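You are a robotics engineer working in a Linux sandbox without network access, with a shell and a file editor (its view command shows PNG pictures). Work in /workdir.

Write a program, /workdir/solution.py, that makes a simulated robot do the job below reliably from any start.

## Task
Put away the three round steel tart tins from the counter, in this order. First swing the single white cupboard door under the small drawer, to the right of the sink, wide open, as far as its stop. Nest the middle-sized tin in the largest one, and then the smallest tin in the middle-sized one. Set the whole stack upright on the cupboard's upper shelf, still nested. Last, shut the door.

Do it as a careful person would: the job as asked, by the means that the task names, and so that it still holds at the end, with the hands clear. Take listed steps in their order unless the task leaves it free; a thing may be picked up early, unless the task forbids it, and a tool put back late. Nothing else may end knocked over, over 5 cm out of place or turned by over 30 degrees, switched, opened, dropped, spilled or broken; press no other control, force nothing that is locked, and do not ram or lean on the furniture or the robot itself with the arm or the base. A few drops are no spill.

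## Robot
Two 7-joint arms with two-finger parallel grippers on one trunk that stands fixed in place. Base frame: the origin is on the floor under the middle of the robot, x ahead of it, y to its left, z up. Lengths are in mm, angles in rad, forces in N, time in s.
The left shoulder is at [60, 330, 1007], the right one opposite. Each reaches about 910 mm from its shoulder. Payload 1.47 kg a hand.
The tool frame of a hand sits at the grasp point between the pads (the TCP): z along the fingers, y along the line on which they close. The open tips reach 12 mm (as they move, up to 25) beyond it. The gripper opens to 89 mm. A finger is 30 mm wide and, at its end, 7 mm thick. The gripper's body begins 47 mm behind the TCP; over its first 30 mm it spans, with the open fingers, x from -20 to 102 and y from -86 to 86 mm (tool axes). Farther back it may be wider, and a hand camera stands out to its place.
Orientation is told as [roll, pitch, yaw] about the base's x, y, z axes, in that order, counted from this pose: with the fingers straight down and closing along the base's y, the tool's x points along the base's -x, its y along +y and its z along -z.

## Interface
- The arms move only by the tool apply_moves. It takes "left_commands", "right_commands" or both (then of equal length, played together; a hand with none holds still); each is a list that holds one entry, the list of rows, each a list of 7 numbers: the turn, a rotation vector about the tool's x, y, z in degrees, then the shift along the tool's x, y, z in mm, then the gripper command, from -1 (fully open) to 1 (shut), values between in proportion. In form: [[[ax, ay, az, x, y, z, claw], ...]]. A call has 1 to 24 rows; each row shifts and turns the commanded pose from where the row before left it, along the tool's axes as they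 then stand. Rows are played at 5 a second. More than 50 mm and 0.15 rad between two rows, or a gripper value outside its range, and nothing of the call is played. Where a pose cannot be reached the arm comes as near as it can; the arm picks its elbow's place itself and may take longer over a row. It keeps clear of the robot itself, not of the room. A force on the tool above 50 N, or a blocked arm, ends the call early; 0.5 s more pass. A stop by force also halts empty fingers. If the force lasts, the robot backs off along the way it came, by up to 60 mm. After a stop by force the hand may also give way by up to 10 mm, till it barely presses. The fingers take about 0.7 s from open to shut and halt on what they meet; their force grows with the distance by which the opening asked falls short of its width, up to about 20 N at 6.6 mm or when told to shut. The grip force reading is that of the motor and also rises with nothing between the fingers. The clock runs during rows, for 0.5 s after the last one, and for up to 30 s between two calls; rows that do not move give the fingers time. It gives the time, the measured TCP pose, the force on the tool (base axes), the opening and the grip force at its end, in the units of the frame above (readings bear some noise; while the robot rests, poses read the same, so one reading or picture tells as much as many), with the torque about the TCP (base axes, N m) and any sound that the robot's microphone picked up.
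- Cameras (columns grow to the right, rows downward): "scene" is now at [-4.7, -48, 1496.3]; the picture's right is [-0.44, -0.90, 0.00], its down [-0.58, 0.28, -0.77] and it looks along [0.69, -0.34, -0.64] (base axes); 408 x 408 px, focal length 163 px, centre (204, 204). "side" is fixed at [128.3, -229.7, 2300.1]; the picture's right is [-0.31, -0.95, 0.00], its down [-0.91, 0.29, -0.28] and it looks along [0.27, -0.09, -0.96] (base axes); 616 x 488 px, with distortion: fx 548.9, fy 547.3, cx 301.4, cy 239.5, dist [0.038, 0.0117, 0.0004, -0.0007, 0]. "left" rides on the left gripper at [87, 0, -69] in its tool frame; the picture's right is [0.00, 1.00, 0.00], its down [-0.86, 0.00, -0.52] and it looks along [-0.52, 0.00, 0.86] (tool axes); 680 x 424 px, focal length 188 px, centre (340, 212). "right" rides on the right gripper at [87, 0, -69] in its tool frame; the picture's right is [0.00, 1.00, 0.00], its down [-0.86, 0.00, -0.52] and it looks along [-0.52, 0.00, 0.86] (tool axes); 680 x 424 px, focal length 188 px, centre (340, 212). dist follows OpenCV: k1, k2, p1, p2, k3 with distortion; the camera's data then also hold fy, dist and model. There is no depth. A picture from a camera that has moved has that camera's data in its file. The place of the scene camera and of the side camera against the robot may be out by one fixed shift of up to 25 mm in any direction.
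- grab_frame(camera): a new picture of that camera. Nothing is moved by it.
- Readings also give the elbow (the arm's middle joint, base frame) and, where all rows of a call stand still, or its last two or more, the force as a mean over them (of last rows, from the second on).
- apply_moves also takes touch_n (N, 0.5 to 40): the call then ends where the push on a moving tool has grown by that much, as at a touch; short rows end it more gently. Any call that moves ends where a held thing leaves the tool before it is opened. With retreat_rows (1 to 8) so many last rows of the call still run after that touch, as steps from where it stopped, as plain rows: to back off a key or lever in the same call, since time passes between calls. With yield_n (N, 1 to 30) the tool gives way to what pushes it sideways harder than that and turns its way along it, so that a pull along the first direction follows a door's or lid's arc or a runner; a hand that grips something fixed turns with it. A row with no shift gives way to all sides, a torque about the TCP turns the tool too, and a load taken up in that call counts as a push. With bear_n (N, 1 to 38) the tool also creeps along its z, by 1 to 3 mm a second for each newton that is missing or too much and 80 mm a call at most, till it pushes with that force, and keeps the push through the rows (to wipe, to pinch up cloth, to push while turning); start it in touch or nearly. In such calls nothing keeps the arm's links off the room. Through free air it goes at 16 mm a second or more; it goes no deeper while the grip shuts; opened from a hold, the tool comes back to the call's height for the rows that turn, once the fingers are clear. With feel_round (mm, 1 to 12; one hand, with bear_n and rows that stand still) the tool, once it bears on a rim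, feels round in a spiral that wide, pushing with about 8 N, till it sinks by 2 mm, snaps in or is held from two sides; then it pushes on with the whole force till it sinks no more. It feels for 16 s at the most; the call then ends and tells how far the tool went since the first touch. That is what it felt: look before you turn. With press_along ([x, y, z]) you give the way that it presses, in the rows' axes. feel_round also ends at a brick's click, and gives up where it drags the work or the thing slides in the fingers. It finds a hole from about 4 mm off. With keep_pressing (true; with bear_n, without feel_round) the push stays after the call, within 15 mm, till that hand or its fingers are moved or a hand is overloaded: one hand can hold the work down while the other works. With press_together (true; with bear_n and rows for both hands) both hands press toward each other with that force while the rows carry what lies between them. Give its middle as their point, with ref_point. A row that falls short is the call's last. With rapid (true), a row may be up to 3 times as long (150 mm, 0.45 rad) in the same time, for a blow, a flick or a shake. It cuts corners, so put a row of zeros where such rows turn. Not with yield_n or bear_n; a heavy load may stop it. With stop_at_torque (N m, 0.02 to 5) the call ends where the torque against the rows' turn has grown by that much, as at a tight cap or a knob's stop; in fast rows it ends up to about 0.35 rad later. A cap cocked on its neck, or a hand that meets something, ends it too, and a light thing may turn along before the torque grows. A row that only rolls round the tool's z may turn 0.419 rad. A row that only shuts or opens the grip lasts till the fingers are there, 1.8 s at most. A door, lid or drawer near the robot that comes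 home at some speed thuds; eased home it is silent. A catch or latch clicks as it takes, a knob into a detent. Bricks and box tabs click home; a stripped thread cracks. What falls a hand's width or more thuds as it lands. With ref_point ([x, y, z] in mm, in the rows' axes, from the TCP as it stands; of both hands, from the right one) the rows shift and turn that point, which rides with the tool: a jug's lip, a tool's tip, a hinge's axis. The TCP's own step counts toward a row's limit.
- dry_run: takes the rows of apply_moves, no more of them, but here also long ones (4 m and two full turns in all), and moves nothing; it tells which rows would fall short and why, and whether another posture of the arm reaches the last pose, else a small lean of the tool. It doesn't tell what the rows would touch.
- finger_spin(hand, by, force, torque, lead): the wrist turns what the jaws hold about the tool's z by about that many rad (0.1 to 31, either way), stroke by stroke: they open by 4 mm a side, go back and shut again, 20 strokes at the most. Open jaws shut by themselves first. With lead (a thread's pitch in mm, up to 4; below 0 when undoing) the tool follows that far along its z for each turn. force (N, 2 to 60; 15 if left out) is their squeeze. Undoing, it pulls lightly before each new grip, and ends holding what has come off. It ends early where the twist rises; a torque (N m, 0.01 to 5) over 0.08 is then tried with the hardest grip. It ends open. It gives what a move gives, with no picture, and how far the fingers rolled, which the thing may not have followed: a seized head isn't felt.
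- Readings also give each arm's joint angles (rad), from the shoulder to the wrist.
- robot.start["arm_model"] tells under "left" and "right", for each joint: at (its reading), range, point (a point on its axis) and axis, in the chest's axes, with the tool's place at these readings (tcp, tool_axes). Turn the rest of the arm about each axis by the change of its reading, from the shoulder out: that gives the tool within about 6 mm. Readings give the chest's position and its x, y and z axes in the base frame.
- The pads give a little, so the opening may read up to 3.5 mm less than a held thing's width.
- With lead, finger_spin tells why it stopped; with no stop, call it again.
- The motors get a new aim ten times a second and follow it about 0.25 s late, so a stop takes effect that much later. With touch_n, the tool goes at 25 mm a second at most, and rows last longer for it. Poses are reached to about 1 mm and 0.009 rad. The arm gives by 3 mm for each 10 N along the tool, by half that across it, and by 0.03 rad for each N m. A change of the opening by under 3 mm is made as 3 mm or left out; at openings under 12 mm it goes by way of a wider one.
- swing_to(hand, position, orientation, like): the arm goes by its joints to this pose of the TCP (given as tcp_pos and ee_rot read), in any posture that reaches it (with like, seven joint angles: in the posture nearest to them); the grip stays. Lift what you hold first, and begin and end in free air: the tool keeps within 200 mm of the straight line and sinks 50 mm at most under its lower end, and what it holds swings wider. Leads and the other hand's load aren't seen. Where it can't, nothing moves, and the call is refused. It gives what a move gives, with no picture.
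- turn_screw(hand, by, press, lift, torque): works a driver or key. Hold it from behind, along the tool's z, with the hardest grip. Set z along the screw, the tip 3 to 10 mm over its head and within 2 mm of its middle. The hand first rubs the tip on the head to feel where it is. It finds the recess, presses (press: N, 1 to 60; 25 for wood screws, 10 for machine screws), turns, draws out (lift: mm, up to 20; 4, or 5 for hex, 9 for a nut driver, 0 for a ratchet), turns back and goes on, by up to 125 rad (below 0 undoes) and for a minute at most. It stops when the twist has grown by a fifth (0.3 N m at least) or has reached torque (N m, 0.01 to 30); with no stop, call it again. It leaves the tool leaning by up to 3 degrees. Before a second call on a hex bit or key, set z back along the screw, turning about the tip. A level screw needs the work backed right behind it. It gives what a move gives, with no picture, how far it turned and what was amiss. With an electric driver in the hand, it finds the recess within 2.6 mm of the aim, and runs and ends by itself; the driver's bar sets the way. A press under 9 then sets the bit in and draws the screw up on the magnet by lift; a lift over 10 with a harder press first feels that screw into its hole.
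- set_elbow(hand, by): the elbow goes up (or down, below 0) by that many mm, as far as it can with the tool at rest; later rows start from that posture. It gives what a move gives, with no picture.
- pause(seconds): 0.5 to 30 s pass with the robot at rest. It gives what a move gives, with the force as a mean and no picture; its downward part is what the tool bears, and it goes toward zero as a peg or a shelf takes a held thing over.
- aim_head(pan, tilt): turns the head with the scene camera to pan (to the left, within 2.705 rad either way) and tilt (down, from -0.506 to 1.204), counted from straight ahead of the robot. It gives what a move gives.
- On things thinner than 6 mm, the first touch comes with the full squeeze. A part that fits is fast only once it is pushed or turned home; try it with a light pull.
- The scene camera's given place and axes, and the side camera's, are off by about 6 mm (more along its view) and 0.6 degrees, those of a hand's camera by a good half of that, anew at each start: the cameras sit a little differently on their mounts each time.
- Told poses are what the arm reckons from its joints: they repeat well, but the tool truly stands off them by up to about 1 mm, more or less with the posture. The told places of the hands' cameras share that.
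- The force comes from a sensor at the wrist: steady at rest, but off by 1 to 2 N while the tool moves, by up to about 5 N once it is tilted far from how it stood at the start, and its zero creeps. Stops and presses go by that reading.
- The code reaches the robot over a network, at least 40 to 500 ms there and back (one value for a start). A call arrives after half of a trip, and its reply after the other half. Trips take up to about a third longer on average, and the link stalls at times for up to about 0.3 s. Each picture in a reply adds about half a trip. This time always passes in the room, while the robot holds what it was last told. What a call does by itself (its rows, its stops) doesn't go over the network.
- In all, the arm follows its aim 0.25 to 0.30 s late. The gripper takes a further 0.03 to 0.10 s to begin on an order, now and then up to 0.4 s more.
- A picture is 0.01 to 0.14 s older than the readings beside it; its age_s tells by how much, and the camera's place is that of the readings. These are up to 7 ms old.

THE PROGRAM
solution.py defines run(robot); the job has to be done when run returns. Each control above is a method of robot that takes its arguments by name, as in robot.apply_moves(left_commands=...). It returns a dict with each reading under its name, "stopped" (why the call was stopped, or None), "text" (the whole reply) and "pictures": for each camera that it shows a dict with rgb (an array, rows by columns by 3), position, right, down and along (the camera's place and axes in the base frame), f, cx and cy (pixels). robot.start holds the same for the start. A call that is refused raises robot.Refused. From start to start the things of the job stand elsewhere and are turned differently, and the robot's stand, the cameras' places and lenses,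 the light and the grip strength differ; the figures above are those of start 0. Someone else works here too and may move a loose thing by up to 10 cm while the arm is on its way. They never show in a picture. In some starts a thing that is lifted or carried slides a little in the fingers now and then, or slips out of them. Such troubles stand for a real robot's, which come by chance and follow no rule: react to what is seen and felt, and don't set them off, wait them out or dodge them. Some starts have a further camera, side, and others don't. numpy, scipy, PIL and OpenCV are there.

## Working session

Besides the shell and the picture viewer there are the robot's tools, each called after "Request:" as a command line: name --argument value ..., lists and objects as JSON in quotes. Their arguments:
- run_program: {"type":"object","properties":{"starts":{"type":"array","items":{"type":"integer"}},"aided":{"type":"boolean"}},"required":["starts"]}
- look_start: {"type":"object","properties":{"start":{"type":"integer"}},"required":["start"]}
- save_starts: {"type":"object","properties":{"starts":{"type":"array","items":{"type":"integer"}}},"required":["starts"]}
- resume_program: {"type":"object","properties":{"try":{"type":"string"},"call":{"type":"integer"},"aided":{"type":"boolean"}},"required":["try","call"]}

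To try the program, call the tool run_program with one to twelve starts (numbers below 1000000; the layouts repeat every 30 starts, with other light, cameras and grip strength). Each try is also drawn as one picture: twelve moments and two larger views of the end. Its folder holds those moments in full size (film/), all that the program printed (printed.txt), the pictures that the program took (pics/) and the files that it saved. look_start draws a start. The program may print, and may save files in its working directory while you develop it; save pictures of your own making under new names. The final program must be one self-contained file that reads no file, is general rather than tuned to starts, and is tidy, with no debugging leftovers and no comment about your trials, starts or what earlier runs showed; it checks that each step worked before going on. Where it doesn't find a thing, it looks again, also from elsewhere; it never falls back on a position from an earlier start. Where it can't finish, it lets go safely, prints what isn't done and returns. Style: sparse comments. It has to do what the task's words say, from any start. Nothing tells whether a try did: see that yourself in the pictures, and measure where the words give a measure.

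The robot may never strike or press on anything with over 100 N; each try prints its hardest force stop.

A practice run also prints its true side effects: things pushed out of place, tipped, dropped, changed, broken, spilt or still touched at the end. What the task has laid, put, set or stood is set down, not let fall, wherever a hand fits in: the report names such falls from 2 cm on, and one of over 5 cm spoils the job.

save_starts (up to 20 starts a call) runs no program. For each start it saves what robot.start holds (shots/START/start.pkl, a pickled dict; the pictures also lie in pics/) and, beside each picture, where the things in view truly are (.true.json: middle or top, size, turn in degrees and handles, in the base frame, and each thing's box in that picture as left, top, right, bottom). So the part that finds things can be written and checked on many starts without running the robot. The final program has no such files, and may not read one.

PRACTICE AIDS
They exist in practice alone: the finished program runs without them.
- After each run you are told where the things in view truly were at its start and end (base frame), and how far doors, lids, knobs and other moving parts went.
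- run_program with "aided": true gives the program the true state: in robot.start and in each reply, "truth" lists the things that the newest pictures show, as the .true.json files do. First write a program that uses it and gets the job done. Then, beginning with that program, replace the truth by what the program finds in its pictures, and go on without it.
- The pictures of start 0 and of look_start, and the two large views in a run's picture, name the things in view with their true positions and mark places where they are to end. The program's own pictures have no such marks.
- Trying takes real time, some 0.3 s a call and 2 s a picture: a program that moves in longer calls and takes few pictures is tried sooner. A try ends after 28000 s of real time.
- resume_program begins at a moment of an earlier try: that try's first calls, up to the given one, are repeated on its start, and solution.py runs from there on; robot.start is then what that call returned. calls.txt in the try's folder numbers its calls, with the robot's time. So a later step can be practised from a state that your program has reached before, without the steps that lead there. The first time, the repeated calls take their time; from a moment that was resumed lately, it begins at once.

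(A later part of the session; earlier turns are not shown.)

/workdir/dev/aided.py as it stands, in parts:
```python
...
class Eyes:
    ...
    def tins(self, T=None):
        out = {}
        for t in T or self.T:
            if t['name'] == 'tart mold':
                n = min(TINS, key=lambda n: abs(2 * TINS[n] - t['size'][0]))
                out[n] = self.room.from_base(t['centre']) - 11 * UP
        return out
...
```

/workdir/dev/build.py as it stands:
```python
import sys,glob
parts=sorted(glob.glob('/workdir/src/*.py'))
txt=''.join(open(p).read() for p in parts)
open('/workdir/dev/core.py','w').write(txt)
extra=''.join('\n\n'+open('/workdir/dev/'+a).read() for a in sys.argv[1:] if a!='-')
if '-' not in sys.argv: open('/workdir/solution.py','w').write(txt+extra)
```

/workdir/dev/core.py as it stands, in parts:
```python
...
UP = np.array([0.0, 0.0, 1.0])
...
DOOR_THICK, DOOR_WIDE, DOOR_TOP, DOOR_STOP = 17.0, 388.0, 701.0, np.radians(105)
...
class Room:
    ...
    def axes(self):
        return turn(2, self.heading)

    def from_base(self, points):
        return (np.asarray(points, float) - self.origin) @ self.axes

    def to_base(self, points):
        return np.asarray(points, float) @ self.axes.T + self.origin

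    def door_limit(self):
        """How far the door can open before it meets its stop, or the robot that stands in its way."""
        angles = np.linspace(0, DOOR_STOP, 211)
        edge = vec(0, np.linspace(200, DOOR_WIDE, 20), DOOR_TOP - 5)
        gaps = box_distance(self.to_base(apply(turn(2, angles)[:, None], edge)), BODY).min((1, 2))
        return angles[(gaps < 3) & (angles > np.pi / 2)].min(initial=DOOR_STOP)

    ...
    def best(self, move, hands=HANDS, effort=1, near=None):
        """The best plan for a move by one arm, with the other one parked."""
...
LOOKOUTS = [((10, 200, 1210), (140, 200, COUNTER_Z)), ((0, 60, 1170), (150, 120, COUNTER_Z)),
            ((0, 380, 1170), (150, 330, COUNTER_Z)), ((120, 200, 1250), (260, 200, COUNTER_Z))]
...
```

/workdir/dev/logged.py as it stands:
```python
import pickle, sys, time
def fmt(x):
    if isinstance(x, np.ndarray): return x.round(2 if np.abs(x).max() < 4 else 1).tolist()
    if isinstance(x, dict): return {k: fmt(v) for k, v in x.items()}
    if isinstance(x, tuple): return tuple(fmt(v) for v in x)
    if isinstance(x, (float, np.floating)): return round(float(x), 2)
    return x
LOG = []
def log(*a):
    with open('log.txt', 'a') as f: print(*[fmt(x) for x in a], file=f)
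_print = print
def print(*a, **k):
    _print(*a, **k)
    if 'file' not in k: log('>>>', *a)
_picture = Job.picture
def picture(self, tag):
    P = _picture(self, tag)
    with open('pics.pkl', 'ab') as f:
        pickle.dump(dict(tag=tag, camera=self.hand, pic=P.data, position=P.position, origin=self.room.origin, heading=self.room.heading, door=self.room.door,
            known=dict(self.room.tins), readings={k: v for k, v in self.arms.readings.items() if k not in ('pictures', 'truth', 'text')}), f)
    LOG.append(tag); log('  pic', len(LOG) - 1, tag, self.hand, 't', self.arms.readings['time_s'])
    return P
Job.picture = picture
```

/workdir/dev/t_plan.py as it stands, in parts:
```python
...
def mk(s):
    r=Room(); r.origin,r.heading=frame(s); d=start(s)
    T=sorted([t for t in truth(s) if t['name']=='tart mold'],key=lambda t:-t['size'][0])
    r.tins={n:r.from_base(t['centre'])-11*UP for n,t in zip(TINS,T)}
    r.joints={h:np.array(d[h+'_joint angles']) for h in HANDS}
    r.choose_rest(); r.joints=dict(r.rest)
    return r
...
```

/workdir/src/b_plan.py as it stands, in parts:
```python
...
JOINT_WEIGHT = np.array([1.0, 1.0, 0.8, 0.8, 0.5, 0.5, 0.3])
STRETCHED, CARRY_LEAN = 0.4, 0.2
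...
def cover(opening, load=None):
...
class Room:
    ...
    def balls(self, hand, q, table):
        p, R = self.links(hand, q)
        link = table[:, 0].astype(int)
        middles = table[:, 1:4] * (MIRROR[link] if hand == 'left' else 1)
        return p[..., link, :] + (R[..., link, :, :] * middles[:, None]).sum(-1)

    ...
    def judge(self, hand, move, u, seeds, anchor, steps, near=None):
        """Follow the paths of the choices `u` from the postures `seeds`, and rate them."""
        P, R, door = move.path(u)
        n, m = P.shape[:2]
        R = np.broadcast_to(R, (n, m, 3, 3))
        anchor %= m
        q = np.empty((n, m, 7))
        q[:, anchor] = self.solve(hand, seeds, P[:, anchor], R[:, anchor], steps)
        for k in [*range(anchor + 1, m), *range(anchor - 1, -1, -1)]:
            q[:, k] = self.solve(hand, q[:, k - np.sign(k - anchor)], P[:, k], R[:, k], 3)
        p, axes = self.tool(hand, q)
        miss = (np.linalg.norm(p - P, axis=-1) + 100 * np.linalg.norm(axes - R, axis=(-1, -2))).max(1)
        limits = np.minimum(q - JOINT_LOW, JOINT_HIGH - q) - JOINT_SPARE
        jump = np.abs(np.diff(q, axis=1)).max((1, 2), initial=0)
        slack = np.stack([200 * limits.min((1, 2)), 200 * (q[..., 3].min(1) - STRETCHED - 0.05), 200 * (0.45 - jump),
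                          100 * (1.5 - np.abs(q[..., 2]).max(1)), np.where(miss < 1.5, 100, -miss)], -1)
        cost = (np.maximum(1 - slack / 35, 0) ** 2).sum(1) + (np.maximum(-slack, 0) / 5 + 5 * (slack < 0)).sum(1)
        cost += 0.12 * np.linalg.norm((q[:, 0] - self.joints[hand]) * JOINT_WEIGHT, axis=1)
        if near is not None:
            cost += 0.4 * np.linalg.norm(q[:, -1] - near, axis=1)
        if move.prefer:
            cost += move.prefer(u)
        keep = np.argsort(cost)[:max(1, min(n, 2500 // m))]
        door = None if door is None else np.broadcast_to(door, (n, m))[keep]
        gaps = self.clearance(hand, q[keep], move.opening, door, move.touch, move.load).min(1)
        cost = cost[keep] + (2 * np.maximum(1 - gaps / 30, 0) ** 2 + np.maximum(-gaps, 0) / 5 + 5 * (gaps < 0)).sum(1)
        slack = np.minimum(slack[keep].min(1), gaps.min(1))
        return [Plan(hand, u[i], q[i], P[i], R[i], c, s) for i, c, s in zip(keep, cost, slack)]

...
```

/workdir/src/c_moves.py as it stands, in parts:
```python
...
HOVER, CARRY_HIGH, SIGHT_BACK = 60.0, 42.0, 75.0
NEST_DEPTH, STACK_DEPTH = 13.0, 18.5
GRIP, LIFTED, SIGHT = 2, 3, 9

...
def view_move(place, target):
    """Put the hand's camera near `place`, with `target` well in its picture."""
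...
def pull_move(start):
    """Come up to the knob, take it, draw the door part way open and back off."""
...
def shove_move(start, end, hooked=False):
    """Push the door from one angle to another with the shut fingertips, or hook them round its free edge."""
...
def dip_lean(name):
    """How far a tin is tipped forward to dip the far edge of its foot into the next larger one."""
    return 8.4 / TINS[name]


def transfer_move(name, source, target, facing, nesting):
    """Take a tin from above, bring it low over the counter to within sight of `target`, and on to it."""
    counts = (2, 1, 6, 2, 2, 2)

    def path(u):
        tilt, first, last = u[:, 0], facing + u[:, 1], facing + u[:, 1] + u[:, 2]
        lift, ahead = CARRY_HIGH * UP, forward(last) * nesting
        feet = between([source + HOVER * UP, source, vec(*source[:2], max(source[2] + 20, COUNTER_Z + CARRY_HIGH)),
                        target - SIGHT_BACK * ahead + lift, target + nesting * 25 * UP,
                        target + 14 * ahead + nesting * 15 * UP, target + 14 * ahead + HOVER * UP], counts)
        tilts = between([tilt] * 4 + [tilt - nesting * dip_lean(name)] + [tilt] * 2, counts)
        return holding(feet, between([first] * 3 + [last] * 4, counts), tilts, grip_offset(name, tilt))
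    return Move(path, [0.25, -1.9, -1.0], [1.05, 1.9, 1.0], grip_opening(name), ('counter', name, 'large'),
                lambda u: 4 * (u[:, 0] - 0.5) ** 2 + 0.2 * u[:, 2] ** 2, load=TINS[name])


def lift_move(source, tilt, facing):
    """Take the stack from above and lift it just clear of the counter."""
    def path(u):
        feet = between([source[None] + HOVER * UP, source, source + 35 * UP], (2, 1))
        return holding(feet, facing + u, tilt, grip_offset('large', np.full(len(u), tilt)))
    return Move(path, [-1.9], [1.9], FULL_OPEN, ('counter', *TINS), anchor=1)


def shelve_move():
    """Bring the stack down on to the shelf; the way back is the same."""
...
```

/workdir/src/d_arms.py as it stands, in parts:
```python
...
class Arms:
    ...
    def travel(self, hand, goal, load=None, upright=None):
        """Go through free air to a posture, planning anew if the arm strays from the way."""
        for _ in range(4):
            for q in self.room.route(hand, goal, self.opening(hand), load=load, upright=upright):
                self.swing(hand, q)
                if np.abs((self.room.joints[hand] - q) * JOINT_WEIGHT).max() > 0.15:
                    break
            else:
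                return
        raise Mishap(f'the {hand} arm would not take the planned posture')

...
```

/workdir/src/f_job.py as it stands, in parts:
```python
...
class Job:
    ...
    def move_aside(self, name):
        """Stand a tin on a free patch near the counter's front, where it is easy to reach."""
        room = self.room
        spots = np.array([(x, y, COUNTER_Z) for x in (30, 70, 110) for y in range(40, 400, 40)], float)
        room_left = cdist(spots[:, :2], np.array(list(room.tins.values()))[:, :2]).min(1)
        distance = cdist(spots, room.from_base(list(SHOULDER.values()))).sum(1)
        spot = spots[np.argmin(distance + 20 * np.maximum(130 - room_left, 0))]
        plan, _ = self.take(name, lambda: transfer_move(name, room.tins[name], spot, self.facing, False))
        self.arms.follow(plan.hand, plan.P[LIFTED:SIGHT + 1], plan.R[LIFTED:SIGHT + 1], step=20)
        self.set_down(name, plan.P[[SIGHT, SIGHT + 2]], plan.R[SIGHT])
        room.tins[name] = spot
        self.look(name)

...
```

Request:
run_program --starts '[106,109,125,130]'

```text
start 106: the program ran to its end; ended at 248 s after 131 calls; force stops 0; side effects: none; picture: runs/021_start106/film.png
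truly, at the start (base frame, mm): pan cabinet door middle [608.0, 36.0, 413.0], turned to 0.0 degrees (shut 0.0, open 105.0); tart mold middle [822.0, 87.0, 926.0], turned -173.0 degrees; tart mold middle [621.0, 231.0, 926.0], turned 157.0 degrees; tart mold middle [786.0, 242.0, 926.0], turned 167.0 degrees
truly, at the end (base frame, mm): pan cabinet door middle [608.0, 36.0, 413.0], turned to 0.0 degrees (shut 0.0, open 105.0); tart mold middle [709.0, 101.0, 435.0], turned 171.0 degrees; tart mold middle [708.0, 102.0, 431.0], turned 157.0 degrees; tart mold middle [708.0, 99.0, 439.0], turned 158.0 degrees; pan cabinet upper shelf top [903.0, 40.0, 420.0], turned -90.0 degrees
truly, parts that move: pan cabinet door turns from 0 (shut) to 105 (open) degrees: 0 at the start, 0 to 105 on the way, 0 at the end; cutlery drawer slides from 0 (shut) to 359 (open) mm: 0 at the start, 0 to 0 on the way, 0 at the end; right sink cabinet door turns from 0 (shut) to 105 (open) degrees: 0 at the start, 0 to 0 on the way, 0 at the end; hand soap pump slides from 0 (shut) to 14 (open) mm: -0 at the start, -0 to -0 on the way, -0 at the end; cold tap turns from 0 (shut) to 80 (open) degrees: 0 at the start, 0 to 0 on the way, 0 at the end; left sink cabinet door turns from 0 (shut) to 105 (open) degrees: 0 at the start, 0 to 0 on the way, 0 at the end; dishwasher start button slides from 0 (shut) to 3 (open) mm: -0 at the start, -0 to -0 on the way, -0 at the end
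The tins stand nested on the upper shelf and the door is shut.

start 109: the program ran to its end; ended at 239 s after 133 calls; force stops 0; side effects: none; picture: runs/021_start109/film.png
truly, at the start (base frame, mm): pan cabinet door middle [658.0, -14.0, 413.0], turned to 0.0 degrees (shut 0.0, open 105.0); tart mold middle [824.0, -194.0, 926.0], turned 54.0 degrees; tart mold middle [659.0, -176.0, 926.0], turned -91.0 degrees; tart mold middle [680.0, -25.0, 926.0], turned 157.0 degrees
truly, at the end (base frame, mm): pan cabinet door middle [658.0, -14.0, 413.0], turned to 0.0 degrees (shut 0.0, open 105.0); tart mold middle [727.0, -90.0, 435.0], turned 31.0 degrees; tart mold middle [727.0, -91.0, 431.0], turned -108.0 degrees; tart mold middle [729.0, -91.0, 439.0], turned 130.0 degrees
truly, parts that move: pan cabinet door turns from 0 (shut) to 105 (open) degrees: 0 at the start, 0 to 105 on the way, 0 at the end; cutlery drawer slides from 0 (shut) to 359 (open) mm: 0 at the start, 0 to 0 on the way, 0 at the end; right sink cabinet door turns from 0 (shut) to 105 (open) degrees: 0 at the start, 0 to 0 on the way, 0 at the end; faucet spout turns from -70 (shut) to 70 (open) degrees: 0 at the start, 0 to 0 on the way, 0 at the end; hand soap pump slides from 0 (shut) to 14 (open) mm: -0 at the start, -0 to -0 on the way, -0 at the end; cold tap turns from 0 (shut) to 80 (open) degrees: 0 at the start, 0 to 0 on the way, 0 at the end
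The tins stand nested on the upper shelf and the door is shut.

start 125: the program ran to its end; ended at 256 s after 152 calls; force stops 0; side effects: none; picture: runs/021_start125/film.png
truly, at the start (base frame, mm): pan cabinet door middle [608.0, -364.0, 413.0], turned to 0.0 degrees (shut 0.0, open 105.0); tart mold middle [780.0, -481.0, 926.0], turned -6.0 degrees; tart mold middle [750.0, -259.0, 926.0], turned -45.0 degrees; tart mold middle [708.0, -167.0, 926.0], turned 73.0 degrees
truly, at the end (base frame, mm): pan cabinet door middle [608.0, -364.0, 413.0], turned to 0.0 degrees (shut 0.0, open 105.0); tart mold middle [715.0, -359.0, 435.0], turned -3.0 degrees; tart mold middle [714.0, -358.0, 431.0], turned -60.0 degrees; tart mold middle [716.0, -360.0, 439.0], turned 77.0 degrees
truly, parts that move: pan cabinet door turns from 0 (shut) to 105 (open) degrees: 0 at the start, 0 to 105 on the way, 0 at the end; dishwasher start button slides from 0 (shut) to 3 (open) mm: -0 at the start, -0 to -0 on the way, -0 at the end; dishwasher quick wash button slides from 0 (shut) to 3 (open) mm: -0 at the start, -0 to -0 on the way, -0 at the end; cutlery drawer slides from 0 (shut) to 359 (open) mm: 0 at the start, 0 to 0 on the way, 0 at the end; right sink cabinet door turns from 0 (shut) to 105 (open) degrees: 0 at the start, 0 to 0 on the way, 0 at the end; hand soap pump slides from 0 (shut) to 14 (open) mm: -0 at the start, -0 to -0 on the way, -0 at the end; cold tap turns from 0 (shut) to 80 (open) degrees: 0 at the start, 0 to 0 on the way, 0 at the end; left sink cabinet door turns from 0 (shut) to 105 (open) degrees: 0 at the start, 0 to 0 on the way, 0 at the end
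Trying again: the right arm stopped short: right hand out of reach, approached as far as the arm can.
The tins stand nested on the upper shelf and the door is shut.

start 130: the program ran to its end; ended at 275 s after 157 calls; force stops 0; side effects: none; picture: runs/021_start130/film.png
truly, at the start (base frame, mm): pan cabinet door middle [608.0, 36.0, 413.0], turned to 0.0 degrees (shut 0.0, open 105.0); tart mold middle [787.0, 23.0, 926.0], turned -30.0 degrees; tart mold middle [647.0, 207.0, 926.0], turned 112.0 degrees; tart mold middle [826.0, 252.0, 926.0], turned 21.0 degrees
truly, at the end (base frame, mm): pan cabinet door middle [608.0, 36.0, 413.0], turned to 0.0 degrees (shut 0.0, open 105.0); tart mold middle [702.0, 99.0, 435.0], turned -30.0 degrees; tart mold middle [702.0, 99.0, 431.0], turned 101.0 degrees; tart mold middle [703.0, 97.0, 439.0], turned 26.0 degrees; pan cabinet upper shelf top [902.0, 40.0, 420.0], turned -90.0 degrees
truly, parts that move: pan cabinet door turns from 0 (shut) to 105 (open) degrees: 0 at the start, 0 to 105 on the way, 0 at the end; cutlery drawer slides from 0 (shut) to 359 (open) mm: 0 at the start, 0 to 0 on the way, 0 at the end; right sink cabinet door turns from 0 (shut) to 105 (open) degrees: 0 at the start, 0 to 0 on the way, 0 at the end; hand soap pump slides from 0 (shut) to 14 (open) mm: -0 at the start, -0 to -0 on the way, -0 at the end; left sink cabinet door turns from 0 (shut) to 105 (open) degrees: 0 at the start, 0 to 0 on the way, 0 at the end; dishwasher door turns from 0 (shut) to 88 (open) degrees: -0 at the start, -0 to -0 on the way, -0 at the end
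Trying again: the left arm stopped short: stopped in row 12 (left hand): the held thing left the tool; the commanded pose is now the measured one.
Trying again: the left arm would not take the planned posture.
The tins stand nested on the upper shelf and the door is shut.
```

```bash
cd /workdir
ls runs/021_start125; cut -c1-190 runs/021_start125/log.txt | grep -v '^  pic'
```

```text
calls.txt
film
film.png
log.txt
pics
pics.pkl
printed.txt
solution.py
coarse [614.5, -562.0, 0.0] 0.56 0.77
plan look there right cost 0.2 slack 57 [0.0, -0.0, 0.05, 0.3]
edges [-13.1, 7.9, 0.0] -0.14 0.52 0.78 0.89 0.89
frame [601.4, -554.2, 0.0] 0.42
tins {'large': [147.9, 295.6, 915.0], 'middle': [176.1, 77.5, 915.0], 'small': [106.4, 385.2, 915.0]}
plan reach the knob right cost 1.6 slack 6 [0.88, 0.69, 1.0]
knob 31.4 [0.88, -2.81, -0.1] [-1.19, -1.62, -0.63]
pull None [1.69, -2.01, 0.2] 31.4
pull None [1.88, -3.31, 0.3] 31.4
pull None [-0.39, 0.8, -3.8] 31.4
plan push the door right cost 0.5 slack 29 [344.1, 599.6, 1.0, -1.3, 2.2, 0.9, 0.0, -0.6]
shoved [1.01, 0.99, -0.2] posture error [0.01, -0.03, 0.04, -0.02, 0.1, 0.02, -0.06]
home True 104.99 [1.02, 2.09, 0.3]
home True 105.0 [0.91, 1.79, 0.2]
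plan take the middle tin right cost 0.2 slack 30 [0.52, 0.8, 0.36]
width 55.5 [0.5, 0.2, 0.1]
slide [-0.61, 0.37, 0.12]
target [149.2, 295.5, 915.0]
entered 0.2 55.5
stack {'large': [153.1, 307.5, 915.0], 'middle': [153.0, 307.8, 919.0]}
plan take the small tin right cost 0.1 slack 33 [0.59, 1.5, -0.1]
width 42.5 [0.4, -0.2, 0.0]
slide [-0.02, 0.23, 1.38]
target [152.3, 306.7, 919.0]
>>> Trying again: the right arm stopped short: right hand out of reach, approached as far as the arm can.
plan look there right cost 0.2 slack 90 [0.01, -0.0, 0.03, 0.3]
plan look there right cost 0.1 slack 45 [0.0, -0.01, 0.05, 0.36]
stack {'large': [154.4, 308.0, 915.0], 'middle': [153.5, 308.2, 919.0]}
survey {'small': [105.0, 383.9, 915.0], 'large': [154.4, 308.0, 915.0]} ['middle']
plan take the small tin right cost 0.2 slack 32 [0.59, 0.92, 0.46]
width 40.7 [0.2, -0.2, 0.1]
slide [-0.48, 0.22, -0.08]
target [152.6, 306.5, 919.0]
entered -0.1 40.7
stack {'large': [154.6, 317.5, 915.0], 'middle': [154.3, 318.3, 919.0], 'small': [154.9, 318.9, 923.0]}
plan reach the shelf right cost 0.2 slack 30 [0.8, 0.0, 115.4, 195.6, 40.8, -19.1, 10.6]
plan take the large tin right cost 0.7 slack 30 [0.3]
width 67.3 [0.6, 0.5, 0.2]
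slide [0.55, -0.24, 0.66]
slide [0.56, -2.5, -0.29]
set None True [0.48, -0.63, 0.11] [1.21, 0.69, 0.3] posture error [0.02, -0.01, -0.02, 0.01, 0.01, 0.0, 0.02]
shelf {'large': [113.6, 197.1, 420.0], 'middle': [113.4, 195.8, 424.0], 'small': [113.9, 194.7, 428.0]}
plan push the door right cost 0.7 slack 27 [290.3, 632.5, 0.7, 0.4, 3.3, 0.1, 0.5, 0.0]
shoved [0.6, 0.1, 0.2] posture error [-0.05, -0.04, 0.02, 0.02, 0.21, 0.09, -0.21]
home True -0.0 [0.5, 0.2, 0.1]
home True 0.03 [-0.4, 0.3, -0.1]
>>> The tins stand nested on the upper shelf and the door is shut.
```

```bash
cd /workdir && cut -c1-170 runs/021_start130/log.txt | grep -B7 -A3 '>>> Trying'; head -c 1200 runs/021_start130/calls.txt; cat runs/021_start130/printed.txt | head -5 | cut -c1-200
```

```text
  pic 1 door left t 77.7
plan take the middle tin left cost 0.2 slack 30 [0.56, -0.79, -0.25]
  pic 2 look left t 93.8
  pic 3 look left t 95.7
  pic 4 look left t 98.2
width 54.0 [0.2, 0.4, 0.1]
  pic 5 gripped left t 100.8
>>> Trying again: the left arm stopped short: stopped in row 12 (left hand): the held thing left the tool; the commanded pose is now the measured one.
plan look there left cost 0.1 slack 90 [0.01, 0.0, 0.01, 0.3]
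>>> Trying again: the left arm would not take the planned posture.
plan look there left cost 0.0 slack 90 [-0.0, 0.01, 0.05, 0.3]
  pic 6 view left t 118.3
survey {'large': [46.3, 365.0, 915.0], 'middle': [131.8, 277.6, 915.0], 'small': [220.2, 404.8, 915.0]} []
1 3.5 s swing_to
2 5.1 s swing_to
3 6.7 s swing_to
4 8.3 s swing_to
5 9.9 s swing_to
6 11.6 s swing_to
7 13.3 s swing_to
8 14.9 s swing_to
9 16.5 s swing_to
10 16.6 s grab_frame
11 21.5 s swing_to
12 24.0 s swing_to
13 25.9 s swing_to
14 26.9 s apply_moves
15 28.9 s swing_to
16 31.4 s swing_to
17 32.9 s swing_to
18 35.0 s apply_moves
19 37.4 s apply_moves
20 38.7 s apply_moves
21 40.0 s apply_moves
22 41.6 s apply_moves
23 45.5 s apply_moves
24 47.6 s apply_moves
25 49.0 s apply_moves
26 53.0 s apply_moves
27 54.6 s swing_to
28 56.1 s swing_to
29 57.7 s swing_to
30 59.4 s swing_to
31 60.9 s swing_to
32 64.5 s apply_moves
33 66.2 s apply_moves
34 72.2 s apply_moves
35 75.0 s apply_moves
36 76.2 s apply_moves
37 77.7 s apply_moves
38 77.8 s grab_frame
39 82.9 s swing_to
40 84.5 s swing_to
41 86.6 s swing_to
42 88.8 s swing_to
43 90.6 s swing_to
44 92.9 s apply_moves
45 93.8 s apply_moves
46 93.9 s grab_frame
47 95.7 s apply_moves
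48 95.8 s grab_frame
49 98.2 s apply_moves
50 98.3 s grab_frame
51 100.8 s apply_moves
52 100.9 s grab_frame
53 104.1 s apply_moves
54 105.6 s apply_moves
55 106.8 s apply_moves
56 108.6 s swing_to
57 110.2 s swing_to
58 111.8 s swing_to
59 112.8 s swing_to
Trying again: the left arm stopped short: stopped in row 12 (left hand): the held thing left the tool; the commanded pose is now the measured one.
Trying again: the left arm would not take the planned posture.
The tins stand nested on the upper shelf and the door is shut.
```

```bash
cd /workdir && export OMP_NUM_THREADS=1 && cat > dev/plog.py <<'EOF'
import pickle,sys,glob,numpy as np
np.set_printoptions(suppress=True,linewidth=170,precision=2)
def load(run):
    out=[]
    with open(run+'/pics.pkl','rb') as f:
        while True:
            try: out.append(pickle.load(f))
            except EOFError: return out
if __name__=='__main__':
    L=load(sys.argv[1]); a,b=map(int,sys.argv[2:4])
    for i,e in list(enumerate(L))[a:b]:
        h=e['camera']; r=e['readings']; print(i,e['tag'],h,np.array(r[h+'_joint angles']),np.array(r[h+'_tcp_pos']),np.array(r[h+'_elbow']),r['time_s'])
EOF
./py dev/plog.py runs/021_start125 9 24; grep -n -B6 'Trying' runs/021_start125/log.txt | cut -c1-100; ./py dev/plog.py runs/021_start130 2 8
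```

```text
9 look right [-0.25  0.65  0.49  1.19  0.3   1.25 -1.46] [ 704.6 -165.7 1012.6] [ 275.  -359.1 1211.1] 113.7
10 look right [-0.26  0.66  0.49  1.27  0.31  1.17 -1.49] [ 706.2 -170.4  982.2] [ 274.9 -361.9 1211.1] 115.5
11 look right [-0.26  0.67  0.48  1.33  0.32  1.1  -1.52] [ 705.7 -169.7  951.7] [ 278.1 -364.1 1207.1] 118.3
12 gripped right [-0.26  0.67  0.48  1.33  0.32  1.1  -1.52] [ 705.7 -169.6  952.2] [ 278.1 -362.9 1206.9] 121.1
13 sight right [-0.4   0.82  0.43  0.94  0.29  1.4  -1.56] [ 739.3 -324.5  993.3] [ 296.  -407.1 1172. ] 125.1
14 entry right [ 0.04  1.04  0.04  0.4   0.17  1.66 -1.33] [ 751.2 -243.1  994.1] [ 339.3 -316.  1110. ] 128.0
15 view right [-0.26 -0.29  0.18  2.22  0.22  0.52 -0.23] [ 589.8 -355.7 1112.6] [  28.  -311.  1301.9] 141.2
16 view right [-0.11  0.17  0.25  1.99 -0.19  0.45  0.23] [ 676.6 -250.8  994.1] [ 160.  -328.2 1286.9] 143.5
17 look right [-0.15  0.35  0.34  1.67  0.44  0.75 -1.04] [ 700.6 -173.7 1012.3] [ 207.1 -335.  1266.1] 151.3
18 look right [-0.15  0.39  0.35  1.7   0.45  0.68 -1.07] [ 703.4 -168.3  982.3] [ 217.9 -335.  1260. ] 153.0
19 look right [-0.14  0.42  0.35  1.74  0.46  0.61 -1.09] [ 702.8 -169.8  951.1] [ 225.9 -335.9 1254.2] 155.5
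20 gripped right [-0.14  0.42  0.35  1.74  0.46  0.61 -1.09] [ 702.9 -169.9  951.5] [ 225.  -336.  1253.9] 158.1
21 sight right [-0.37  0.77  0.36  1.    0.35  1.36 -1.57] [ 738.7 -322.8  994.8] [ 290.  -399.9 1181.9] 162.1
22 entry right [-0.02  0.96  0.21  0.55  0.03  1.58 -1.28] [ 752.4 -245.9  995.3] [ 330.  -322.7 1130.9] 164.3
23 stack right [-0.28  0.79  0.38  0.92  0.32  1.37 -1.45] [ 748.  -264.1 1015.7] [ 299.  -378.9 1178. ] 171.9
34-width 42.5 [0.4, -0.2, 0.0]
35-  pic 12 gripped right t 121.1
36-  pic 13 sight right t 125.1
37-slide [-0.02, 0.23, 1.38]
38-target [152.3, 306.7, 919.0]
39-  pic 14 entry right t 128.0
40:>>> Trying again: the right arm stopped short: right hand out of reach, approached as far as the 
2 look left [ 0.24  0.79  0.21  0.99  0.12  0.86 -0.5 ] [ 779.8   23.6 1011.5] [ 294.9  262.  1176. ] 93.8
3 look left [ 0.25  0.81  0.17  1.03  0.17  0.8  -0.54] [784.5  25.9 979.8] [ 299.   258.8 1170. ] 95.7
4 look left [ 0.25  0.83  0.17  1.09  0.17  0.72 -0.56] [784.7  26.1 950.3] [ 302.   260.  1166.1] 98.2
5 gripped left [ 0.25  0.83  0.17  1.09  0.17  0.73 -0.56] [784.6  25.6 950.8] [ 301.2  259.1 1166. ] 100.8
6 view left [ 0.28  0.    0.32  1.86 -0.55  0.75  0.9 ] [ 587.3   41.6 1117.1] [ 104.   299.9 1299.9] 118.3
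7 look left [ 0.2   0.47  0.22  1.46 -0.52  0.81  0.85] [ 728.8  117.5 1010.6] [ 233.  283. 1244.] 126.4
```

```bash
cd /workdir && export OMP_NUM_THREADS=1 && python3 - <<'EOF'
def edit(p,*pairs):
    s=open(p).read()
    for a,b in pairs:
        assert a in s,(p,a)
        s=s.replace(a,b)
    open(p,'w').write(s)
edit('src/b_plan.py',
("""        slack = np.stack([200 * limits.min((1, 2)), 200 * (q[..., 3].min(1) - STRETCHED - 0.05), 200 * (0.45 - jump),
""","""        bend = q[..., 3].min(1) - STRETCHED - 0.05
        slack = np.stack([200 * limits.min((1, 2)), np.where(bend > 0, 110 * bend ** 2, 200 * bend), 200 * (0.45 - jump),
"""))
edit('src/c_moves.py',
("GRIP, LIFTED, SIGHT = 2, 3, 9","GRIP, LIFTED, SIGHT, LANDED = 2, 3, 9, 12"),
("counts = (2, 1, 6, 2, 2, 2)","counts = (2, 1, 6, 2, 1, 2, 2)"),
("target - SIGHT_BACK * ahead + lift, target + nesting * 25 * UP,","target - SIGHT_BACK * ahead + lift, target - 8 * ahead + lift, target + nesting * 28 * UP,"),
("[tilt - nesting * dip_lean(name)] + [tilt] * 2","[tilt - nesting * dip_lean(name)] * 2 + [tilt] * 2"),
("[first] * 3 + [last] * 4","[first] * 3 + [last] * 5"))
edit('src/f_job.py',("plan.P[[SIGHT, SIGHT + 2]]","plan.P[[SIGHT, LANDED]]"))
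edit('src/d_arms.py',
("""                if np.abs((self.room.joints[hand] - q) * JOINT_WEIGHT).max() > 0.15:
""","""                planned, real = self.room.balls(hand, np.array([q, self.room.joints[hand]]), cover(0))
                if np.abs((self.room.joints[hand] - q) * JOINT_WEIGHT).max() > 0.1: log('strayed', hand, q, self.room.joints[hand], np.linalg.norm(real - planned, axis=1).max())
                if np.linalg.norm(real - planned, axis=1).max() > 30:
"""))
EOF
./py dev/build.py logged.py && cat dev/t5.py dev/t_plan.py
```

```text
from t_plan import *
for s in map(int,sys.argv[1:]):
    r=mk(s); t=time.time()
    print(s,'K robot',r.from_base([0,0,0])[:2].round(),np.degrees(r.heading),'limit',np.degrees(r.door_limit()).round(1))
    p=r.best(pull_move(KNOB,0)); print('   pull',show(p))
    a=p.u[2] if p else .8; r.door=a
    print('   open',show(r.best(shove_move(a,DOOR_STOP))))
    r.door=r.door_limit()
    print('   shelf',show(r.best(shelve_move(),effort=3)))
    print('   shut',show(r.best(shove_move(r.door,0))),round(time.time()-t),flush=True)
import sys,time
from util import frame,truth,start,np
from core import *
def mk(s):
    r=Room(); r.origin,r.heading=frame(s); d=start(s)
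    T=sorted([t for t in truth(s) if t['name']=='tart mold'],key=lambda t:-t['size'][0])
    r.tins={n:r.from_base(t['centre'])-11*UP for n,t in zip(TINS,T)}
    r.joints={h:np.array(d[h+'_joint angles']) for h in HANDS}
    r.choose_rest(); r.joints=dict(r.rest)
    return r
def show(p): return 'None' if p is None else '%s c%.1f s%.0f u%s'%(p.hand[0],p.cost,p.slack,p.u.round(2).tolist())
STANDS=[0,1,2,3,5,6,10,13,19,22,7,8,11,17,18,24,27]
```

```bash
cd /workdir && export OMP_NUM_THREADS=1 && cat > dev/t7.py <<'EOF'
from t_plan import *
def sh(p): return ' NONE ' if p is None else '%s%.1f/%-2.0f'%(p.hand[0],p.cost,p.slack)
seed=int(sys.argv[1]); rng=np.random.default_rng(seed)
for s in map(int,sys.argv[2:]):
    r=mk(s); t=time.time(); r.random=rng
    c=np.array([150,200,0.]); pv=r.to_base(c); r.heading+=rng.normal()*0.007; r.origin=pv-r.axes@c+[*rng.normal(size=2)*2,0]
    line=f'{s:2d} {r.from_base([0,0,0])[:2].round()} {np.degrees(r.heading):4.0f} look '+' '.join(sh(r.best(view_move(*l))) for l in LOOKOUTS)
    p=r.best(pull_move(0)); line+=' pull '+sh(p)
    a=p.u[2] if p else .8; r.door=a
    line+=' open '+sh(r.best(shove_move(a,DOOR_STOP)))
    r.door=r.door_limit()
    for n in ('middle','small'):
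        line+=f' {n[0]} '+sh(r.best(transfer_move(n,r.tins[n],r.tins['large'],-r.heading,True))); del r.tins[n]
    p=r.best(shelve_move(),effort=3); line+=' shelf '+sh(p)
    if p: line+=' lift '+sh(r.best(lift_move(r.tins['large'],p.u[0],-r.heading),hands=[p.hand],near=p.q[0]))
    r.tins={}
    print(line,'shut',sh(r.best(shove_move(r.door,0))),round(time.time()-t),flush=True)
EOF
(./py dev/t7.py 1 $(seq 0 14) > /tmp/a.txt &  ./py dev/t7.py 1 $(seq 15 29) > /tmp/b.txt; wait); cat /tmp/a.txt /tmp/b.txt
```

```text
 0 [-551.  609.]    0 look r0.1/90 r0.1/90 r0.1/58 r0.1/78 pull r2.0/4  open r0.9/25 m r0.2/30 s r0.1/35 shelf r0.3/30 lift r0.8/30 shut r0.9/21 19
 1 [-497.  660.]    0 look r0.1/90 r0.1/90 r0.1/70 r0.1/90 pull r4.9/1  open r2.3/13 m r0.1/30 s r0.2/35 shelf r0.3/29 lift r0.8/30 shut r1.1/25 20
 2 [-600. -191.]    0 look l0.1/87 l0.1/49 l0.1/90 l0.1/82 pull l2.2/6  open l0.8/34 m l0.1/30 s l0.2/35 shelf l0.3/29 lift l0.9/30 shut l1.1/26 24
 3 [-652.  108.]    0 look l0.2/50 r0.2/64 l0.1/64 l0.2/86 pull l1.6/6  open l0.3/29 m l0.4/31 s l0.6/28 shelf l1.4/23 lift l0.8/34 shut r0.8/26 20
 4 [-550.  599.]   -1 look r0.1/90 r0.1/90 r0.1/60 r0.1/81 pull r2.4/4  open r1.0/26 m r0.1/30 s r0.1/34 shelf r0.3/30 lift r0.8/30 shut r0.8/25 16
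 5 [-599.  558.]   -0 look r0.1/79 r0.1/90 r0.1/36 r0.1/75 pull r1.7/5  open r0.6/28 m r0.3/31 s r0.3/30 shelf r0.3/30 lift r0.8/30 shut r0.8/27 19
 6 [-604.  254.]   -0 look r0.2/36 r0.1/60 l0.1/50 r0.2/75 pull l1.8/6  open l0.8/31 m r0.4/30 s r0.8/29 shelf r0.9/23 lift r0.8/31 shut r0.8/28 22
 7 [-502.  558.]   45 look r0.2/61 r0.2/70 l0.1/67 l0.2/77 pull r1.7/6  open r0.6/28 m l0.3/30 s l0.1/33 shelf l1.0/19 lift l1.5/14 shut r1.9/13 18
 8 [-546.  611.]   45 look l0.2/49 r0.3/46 l0.2/35 l0.2/39 pull r1.7/6  open r0.4/29 m l0.3/31 s l0.4/31 shelf l1.4/21 lift l1.5/16 shut r2.5/11 20
 9 [-606.  544.]   -1 look r0.1/76 r0.1/90 r0.2/35 r0.1/74 pull r1.7/5  open r0.4/31 m r0.2/31 s r0.4/31 shelf r0.3/30 lift r0.8/30 shut r0.8/25 21
10 [-601.  157.]   -0 look l0.2/35 r0.2/53 l0.1/57 l0.2/77 pull l1.7/6  open l0.3/31 m l0.3/31 s l0.3/34 shelf l0.8/26 lift l0.9/31 shut r0.6/30 25
11 [-598.  463.]   45 look l0.2/35 l0.2/35 l0.2/61 l0.2/35 pull r1.7/6  open l0.5/31 m l0.2/30 s l0.2/35 shelf l0.5/29 lift l1.1/29 shut r2.1/19 22
12 [-502.  555.]   45 look r0.2/64 r0.2/68 l0.1/61 l0.2/72 pull r1.7/6  open r0.4/30 m l0.3/24 s l0.2/34 shelf l1.0/20 lift l1.5/14 shut r1.7/16 22
13 [-602.   64.]    1 look l0.1/39 r0.2/40 l0.1/88 l0.2/70 pull l1.6/6  open l0.4/33 m l0.3/30 s l0.2/35 shelf l0.3/30 lift l0.9/30 shut r1.0/25 19
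14 [-552.  610.]   -0 look r0.1/90 r0.1/90 r0.1/59 r0.1/81 pull r2.0/4  open r1.4/22 m r0.1/30 s r0.2/33 shelf r0.3/30 lift r0.8/30 shut r0.9/26 15
15 [-501.  560.]   45 look r0.2/62 r0.2/74 l0.1/62 l0.2/75 pull r1.7/6  open r0.4/29 m l0.2/30 s l0.1/35 shelf l1.0/20 lift l1.2/24 shut r1.7/15 21
16 [-601.  160.]    0 look l0.2/37 r0.2/55 l0.2/57 l0.2/76 pull l1.7/6  open l0.5/30 m l0.4/30 s l0.2/34 shelf l0.8/27 lift l1.0/31 shut r0.7/29 25
17 [-596. -200.]  -45 look r0.2/84 r0.1/45 l0.4/33 r0.3/54 pull l2.0/3  open r1.6/17 m r0.2/30 s r0.4/32 shelf r2.6/10 lift r1.1/22 shut r1.3/19 25
18 [-550.  -94.]  -45 look r0.2/35 r0.1/74 l0.2/75 r0.2/64 pull l1.9/4  open l0.9/25 m r0.2/29 s r0.3/35 shelf r1.0/19 lift r1.5/14 shut l4.6/1  19
19 [-651.  212.]    0 look r0.2/62 r0.1/50 l0.1/55 r0.3/60 pull l1.7/6  open l0.3/30 m r0.3/30 s r0.2/34 shelf r3.3/2  lift r1.0/25 shut r0.8/28 20
20 [-553.  607.]   -0 look r0.1/90 r0.1/90 r0.1/63 r0.1/79 pull r2.1/5  open r1.0/26 m r0.2/30 s r0.1/35 shelf r0.3/29 lift r0.8/30 shut r1.0/24 18
21 [-597.  461.]   45 look l0.2/35 l0.2/35 l0.2/45 l0.2/35 pull r1.7/6  open r0.8/25 m l0.2/30 s l0.2/35 shelf l0.5/30 lift l1.1/30 shut r2.6/8  23
22 [-601.  363.]    1 look r0.1/46 r0.1/75 l0.2/39 r0.2/68 pull r2.3/4  open l0.7/25 m r0.2/30 s r0.3/35 shelf r0.3/30 lift r0.8/30 shut r0.9/28 21
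23 [-497.  560.]   45 look r0.2/60 r0.2/71 l0.1/66 l0.2/74 pull r1.7/6  open r0.7/28 m l0.2/30 s l0.1/34 shelf l1.0/20 lift l1.5/14 shut r1.7/19 22
24 [-503. -190.]  -45 look l0.2/65 r0.1/48 l0.2/78 r0.3/76 pull l1.9/4  open l0.8/22 m r0.2/30 s r0.2/34 shelf r1.4/22 lift r1.3/19 shut r1.5/23 20
25 [-598.  259.]    0 look r0.2/35 r0.2/69 l0.2/59 r0.2/78 pull l1.8/6  open l0.7/27 m r0.1/30 s l0.4/34 shelf r0.7/27 lift r0.9/31 shut r0.8/29 20
26 [-598. -205.]   -1 look l0.1/83 l0.1/55 l0.1/90 l0.1/83 pull l2.1/4  open l0.4/30 m l0.2/30 s l0.3/32 shelf l0.3/30 lift l0.9/30 shut l1.0/30 19
27 [-558. -234.]  -90 look r0.1/64 r0.1/33 r0.2/83 r0.1/70 pull r1.9/3  open r0.5/23 m r0.1/30 s r0.2/35 shelf r0.4/29 lift r1.0/30 shut  NONE  22
28 [-653.  103.]   -0 look l0.2/52 r0.2/62 l0.1/61 l0.2/85 pull l1.7/6  open l0.3/29 m l3.0/3  s  NONE  shelf l1.4/22 lift l2.0/0  shut r0.8/26 22
29 [-599.  271.]    1 look r0.2/35 r0.1/57 l0.2/56 r0.2/76 pull l1.8/6  open l0.8/23 m r0.8/24 s l0.7/30 shelf r0.8/25 lift r0.8/31 shut r0.8/24 17
```

Request:
run_program --starts '[178,169,168,177,167,151,158,174]'

```text
start 178: the program ran to its end; ended at 388 s after 199 calls; force stops 0; side effects: none; picture: runs/022_start178/film.png
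truly, at the start (base frame, mm): pan cabinet door middle [658.0, 86.0, 413.0], turned to 0.0 degrees (shut 0.0, open 105.0); tart mold middle [752.0, -68.0, 926.0], turned -93.0 degrees; tart mold middle [852.0, 44.0, 926.0], turned -120.0 degrees; tart mold middle [672.0, 276.0, 926.0], turned 103.0 degrees
truly, at the end (base frame, mm): pan cabinet door middle [658.0, 86.0, 413.0], turned to 0.0 degrees (shut 0.0, open 105.0); tart mold middle [731.0, 164.0, 435.0], turned -56.0 degrees; tart mold middle [730.0, 165.0, 431.0], turned -110.0 degrees; tart mold middle [731.0, 163.0, 439.0], turned 101.0 degrees
truly, parts that move: pan cabinet door turns from 0 (shut) to 105 (open) degrees: 0 at the start, 0 to 105 on the way, 0 at the end; cutlery drawer slides from 0 (shut) to 359 (open) mm: 0 at the start, 0 to 0 on the way, 0 at the end; right sink cabinet door turns from 0 (shut) to 105 (open) degrees: 0 at the start, 0 to 0 on the way, 0 at the end
Trying again: the left arm stopped short: stopped in row 9 (left hand): the held thing left the tool; the commanded pose is now the measured one.
Trying again: the left arm stopped short: stopped in row 5 (left hand): the held thing left the tool; the commanded pose is now the measured one.
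Trying again: the tins stood too far apart.
Trying again: the left arm stopped short: stopped in row 3 (left hand): the held thing left the tool; the commanded pose is now the measured one.
The tins stand nested on the upper shelf and the door is shut.

start 169: the program ran to its end; ended at 223 s after 126 calls; force stops 0; side effects: none; picture: runs/022_start169/film.png
truly, at the start (base frame, mm): pan cabinet door middle [658.0, -14.0, 413.0], turned to 0.0 degrees (shut 0.0, open 105.0); tart mold middle [824.0, -194.0, 926.0], turned 54.0 degrees; tart mold middle [659.0, -176.0, 926.0], turned -91.0 degrees; tart mold middle [680.0, -25.0, 926.0], turned 157.0 degrees
truly, at the end (base frame, mm): pan cabinet door middle [658.0, -14.0, 413.0], turned to 0.0 degrees (shut 0.0, open 105.0); tart mold middle [729.0, -93.0, 435.0], turned 31.0 degrees; tart mold middle [729.0, -92.0, 431.0], turned -107.0 degrees; tart mold middle [729.0, -95.0, 439.0], turned 155.0 degrees
truly, parts that move: pan cabinet door turns from 0 (shut) to 105 (open) degrees: 0 at the start, 0 to 105 on the way, 0 at the end; cutlery drawer slides from 0 (shut) to 359 (open) mm: 0 at the start, 0 to 0 on the way, 0 at the end; right sink cabinet door turns from 0 (shut) to 105 (open) degrees: 0 at the start, 0 to 0 on the way, 0 at the end
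The tins stand nested on the upper shelf and the door is shut.

start 168: the program ran to its end; ended at 286 s after 141 calls; force stops 0; side effects: none; picture: runs/022_start168/film.png
truly, at the start (base frame, mm): pan cabinet door middle [597.0, -192.0, 413.0], turned to 0.0 degrees (shut 0.0, open 105.0); tart mold middle [734.0, -478.0, 926.0], turned 134.0 degrees; tart mold middle [687.0, -259.0, 926.0], turned 91.0 degrees; tart mold middle [770.0, -84.0, 926.0], turned 62.0 degrees
truly, at the end (base frame, mm): pan cabinet door middle [597.0, -192.0, 413.0], turned to 0.0 degrees (shut 0.0, open 105.0); tart mold middle [671.0, -260.0, 435.0], turned 168.0 degrees; tart mold middle [672.0, -259.0, 431.0], turned 112.0 degrees; tart mold middle [670.0, -261.0, 439.0], turned 80.0 degrees
truly, parts that move: pan cabinet door turns from 0 (shut) to 105 (open) degrees: 0 at the start, 0 to 93.8 on the way, 0 at the end; cutlery drawer slides from 0 (shut) to 359 (open) mm: 0 at the start, 0 to 0 on the way, 0 at the end; right sink cabinet door turns from 0 (shut) to 105 (open) degrees: 0 at the start, 0 to 0 on the way, 0 at the end; right dish cabinet door turns from 0 (shut) to 95 (open) degrees: 0 at the start, 0 to 0 on the way, 0 at the end
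Trying again: the right arm stopped short: stopped in row 7 (right hand): the held thing left the tool; the commanded pose is now the measured one.
The tins stand nested on the upper shelf and the door is shut.

start 177: the program ran to its end; ended at 252 s after 131 calls; force stops 0; side effects: none; picture: runs/022_start177/film.png
truly, at the start (base frame, mm): pan cabinet door middle [436.0, -558.0, 413.0], turned to 0.0 degrees (shut 0.0, open 105.0); tart mold middle [318.0, -745.0, 926.0], turned 48.0 degrees; tart mold middle [643.0, -579.0, 926.0], turned -31.0 degrees; tart mold middle [564.0, -701.0, 926.0], turned 176.0 degrees
truly, at the end (base frame, mm): pan cabinet door middle [436.0, -558.0, 413.0], turned to 0.0 degrees (shut 0.0, open 105.0); tart mold middle [458.0, -667.0, 435.0], turned -6.0 degrees; tart mold middle [459.0, -667.0, 431.0], turned -85.0 degrees; tart mold middle [459.0, -668.0, 439.0], turned 135.0 degrees
truly, parts that move: pan cabinet door turns from 0 (shut) to 105 (open) degrees: 0 at the start, 0 to 102 on the way, 0 at the end; cutlery drawer slides from 0 (shut) to 359 (open) mm: 0 at the start, 0 to 0 on the way, 0 at the end; right sink cabinet door turns from 0 (shut) to 105 (open) degrees: 0 at the start, 0 to 0 on the way, 0 at the end; hand soap pump slides from 0 (shut) to 14 (open) mm: -0 at the start, -0 to -0 on the way, -0 at the end
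The tins stand nested on the upper shelf and the door is shut.

start 167: the program ran to its end; ended at 276 s after 121 calls; force stops 0; side effects: none; picture: runs/022_start167/film.png
truly, at the start (base frame, mm): pan cabinet door middle [703.0, -157.0, 413.0], turned to 0.0 degrees (shut 0.0, open 105.0); tart mold middle [747.0, -379.0, 926.0], turned 26.0 degrees; tart mold middle [639.0, -276.0, 926.0], turned 167.0 degrees; tart mold middle [837.0, -148.0, 926.0], turned 136.0 degrees
truly, at the end (base frame, mm): pan cabinet door middle [703.0, -157.0, 413.0], turned to 0.0 degrees (shut 0.0, open 105.0); tart mold middle [701.0, -256.0, 435.0], turned 61.0 degrees; tart mold middle [702.0, -257.0, 431.0], turned -152.0 degrees; tart mold middle [701.0, -254.0, 439.0], turned 141.0 degrees
truly, parts that move: pan cabinet door turns from 0 (shut) to 105 (open) degrees: 0 at the start, 0 to 105 on the way, 0 at the end; cutlery drawer slides from 0 (shut) to 359 (open) mm: 0 at the start, 0 to 0 on the way, 0 at the end; right sink cabinet door turns from 0 (shut) to 105 (open) degrees: 0 at the start, 0 to 0 on the way, 0 at the end
The tins stand nested on the upper shelf and the door is shut.

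start 151: the program ran to its end; ended at 225 s after 126 calls; force stops 0; side effects: none; picture: runs/022_start151/film.png
truly, at the start (base frame, mm): pan cabinet door middle [508.0, -464.0, 413.0], turned to 0.0 degrees (shut 0.0, open 105.0); tart mold middle [498.0, -446.0, 926.0], turned 99.0 degrees; tart mold middle [686.0, -472.0, 926.0], turned -105.0 degrees; tart mold middle [711.0, -346.0, 926.0], turned 3.0 degrees
truly, at the end (base frame, mm): pan cabinet door middle [508.0, -464.0, 413.0], turned to 0.0 degrees (shut 0.0, open 105.0); tart mold middle [619.0, -448.0, 435.0], turned 118.0 degrees; tart mold middle [618.0, -447.0, 431.0], turned -96.0 degrees; tart mold middle [620.0, -449.0, 439.0], turned 15.0 degrees
truly, parts that move: pan cabinet door turns from 0 (shut) to 105 (open) degrees: 0 at the start, 0 to 105 on the way, 0 at the end; cutlery drawer slides from 0 (shut) to 359 (open) mm: 0 at the start, 0 to 0 on the way, 0 at the end; right sink cabinet door turns from 0 (shut) to 105 (open) degrees: 0 at the start, 0 to 0 on the way, 0 at the end; faucet spout turns from -70 (shut) to 70 (open) degrees: 0 at the start, 0 to 0 on the way, 0 at the end; hot tap turns from 0 (shut) to 80 (open) degrees: 0 at the start, 0 to 0 on the way, 0 at the end; soap pump slides from 0 (shut) to 14 (open) mm: -0 at the start, -0 to -0 on the way, -0 at the end; left sink cabinet door turns from 0 (shut) to 105 (open) degrees: 0 at the start, 0 to 0 on the way, 0 at the end; dishwasher door turns from 0 (shut) to 88 (open) degrees: -0 at the start, -0 to -0 on the way, -0 at the end
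The tins stand nested on the upper shelf and the door is shut.

start 158: the program ran to its end; ended at 256 s after 128 calls; force stops 0; side effects: none; picture: runs/022_start158/film.png
truly, at the start (base frame, mm): pan cabinet door middle [687.0, 102.0, 413.0], turned to 0.0 degrees (shut 0.0, open 105.0); tart mold middle [684.0, 141.0, 926.0], turned -96.0 degrees; tart mold middle [754.0, 330.0, 926.0], turned 162.0 degrees; tart mold middle [604.0, 313.0, 926.0], turned -132.0 degrees
truly, at the end (base frame, mm): pan cabinet door middle [687.0, 102.0, 413.0], turned to 0.0 degrees (shut 0.0, open 105.0); tart mold middle [705.0, 216.0, 435.0], turned -130.0 degrees; tart mold middle [705.0, 217.0, 431.0], turned 129.0 degrees; tart mold middle [705.0, 214.0, 439.0], turned -164.0 degrees; pan cabinet upper shelf top [893.0, 313.0, 420.0], turned -45.0 degrees
truly, parts that move: pan cabinet door turns from 0 (shut) to 105 (open) degrees: 0 at the start, 0 to 105 on the way, 0 at the end; faucet spout turns from -70 (shut) to 70 (open) degrees: 0 at the start, 0 to 0 on the way, 0 at the end; cutlery drawer slides from 0 (shut) to 359 (open) mm: 0 at the start, 0 to 0 on the way, 0 at the end; right sink cabinet door turns from 0 (shut) to 105 (open) degrees: 0 at the start, 0 to 0 on the way, 0 at the end; cold tap turns from 0 (shut) to 80 (open) degrees: 0 at the start, 0 to 0 on the way, 0 at the end
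The tins stand nested on the upper shelf and the door is shut.

start 174: the program ran to its end; ended at 222 s after 127 calls; force stops 0; side effects: none; picture: runs/022_start174/film.png
truly, at the start (base frame, mm): pan cabinet door middle [633.0, -86.0, 413.0], turned to 0.0 degrees (shut 0.0, open 105.0); tart mold middle [690.0, -246.0, 926.0], turned 53.0 degrees; tart mold middle [561.0, -198.0, 926.0], turned -96.0 degrees; tart mold middle [684.0, -90.0, 926.0], turned -122.0 degrees
truly, at the end (base frame, mm): pan cabinet door middle [633.0, -86.0, 413.0], turned to 0.0 degrees (shut 0.0, open 105.0); tart mold middle [656.0, -178.0, 435.0], turned 70.0 degrees; tart mold middle [657.0, -177.0, 431.0], turned -76.0 degrees; tart mold middle [655.0, -179.0, 439.0], turned -96.0 degrees
truly, parts that move: pan cabinet door turns from 0 (shut) to 105 (open) degrees: 0 at the start, 0 to 102.5 on the way, 0 at the end; cutlery drawer slides from 0 (shut) to 359 (open) mm: 0 at the start, 0 to 0 on the way, 0 at the end; right sink cabinet door turns from 0 (shut) to 105 (open) degrees: 0 at the start, 0 to 0 on the way, 0 at the end
The tins stand nested on the upper shelf and the door is shut.
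```

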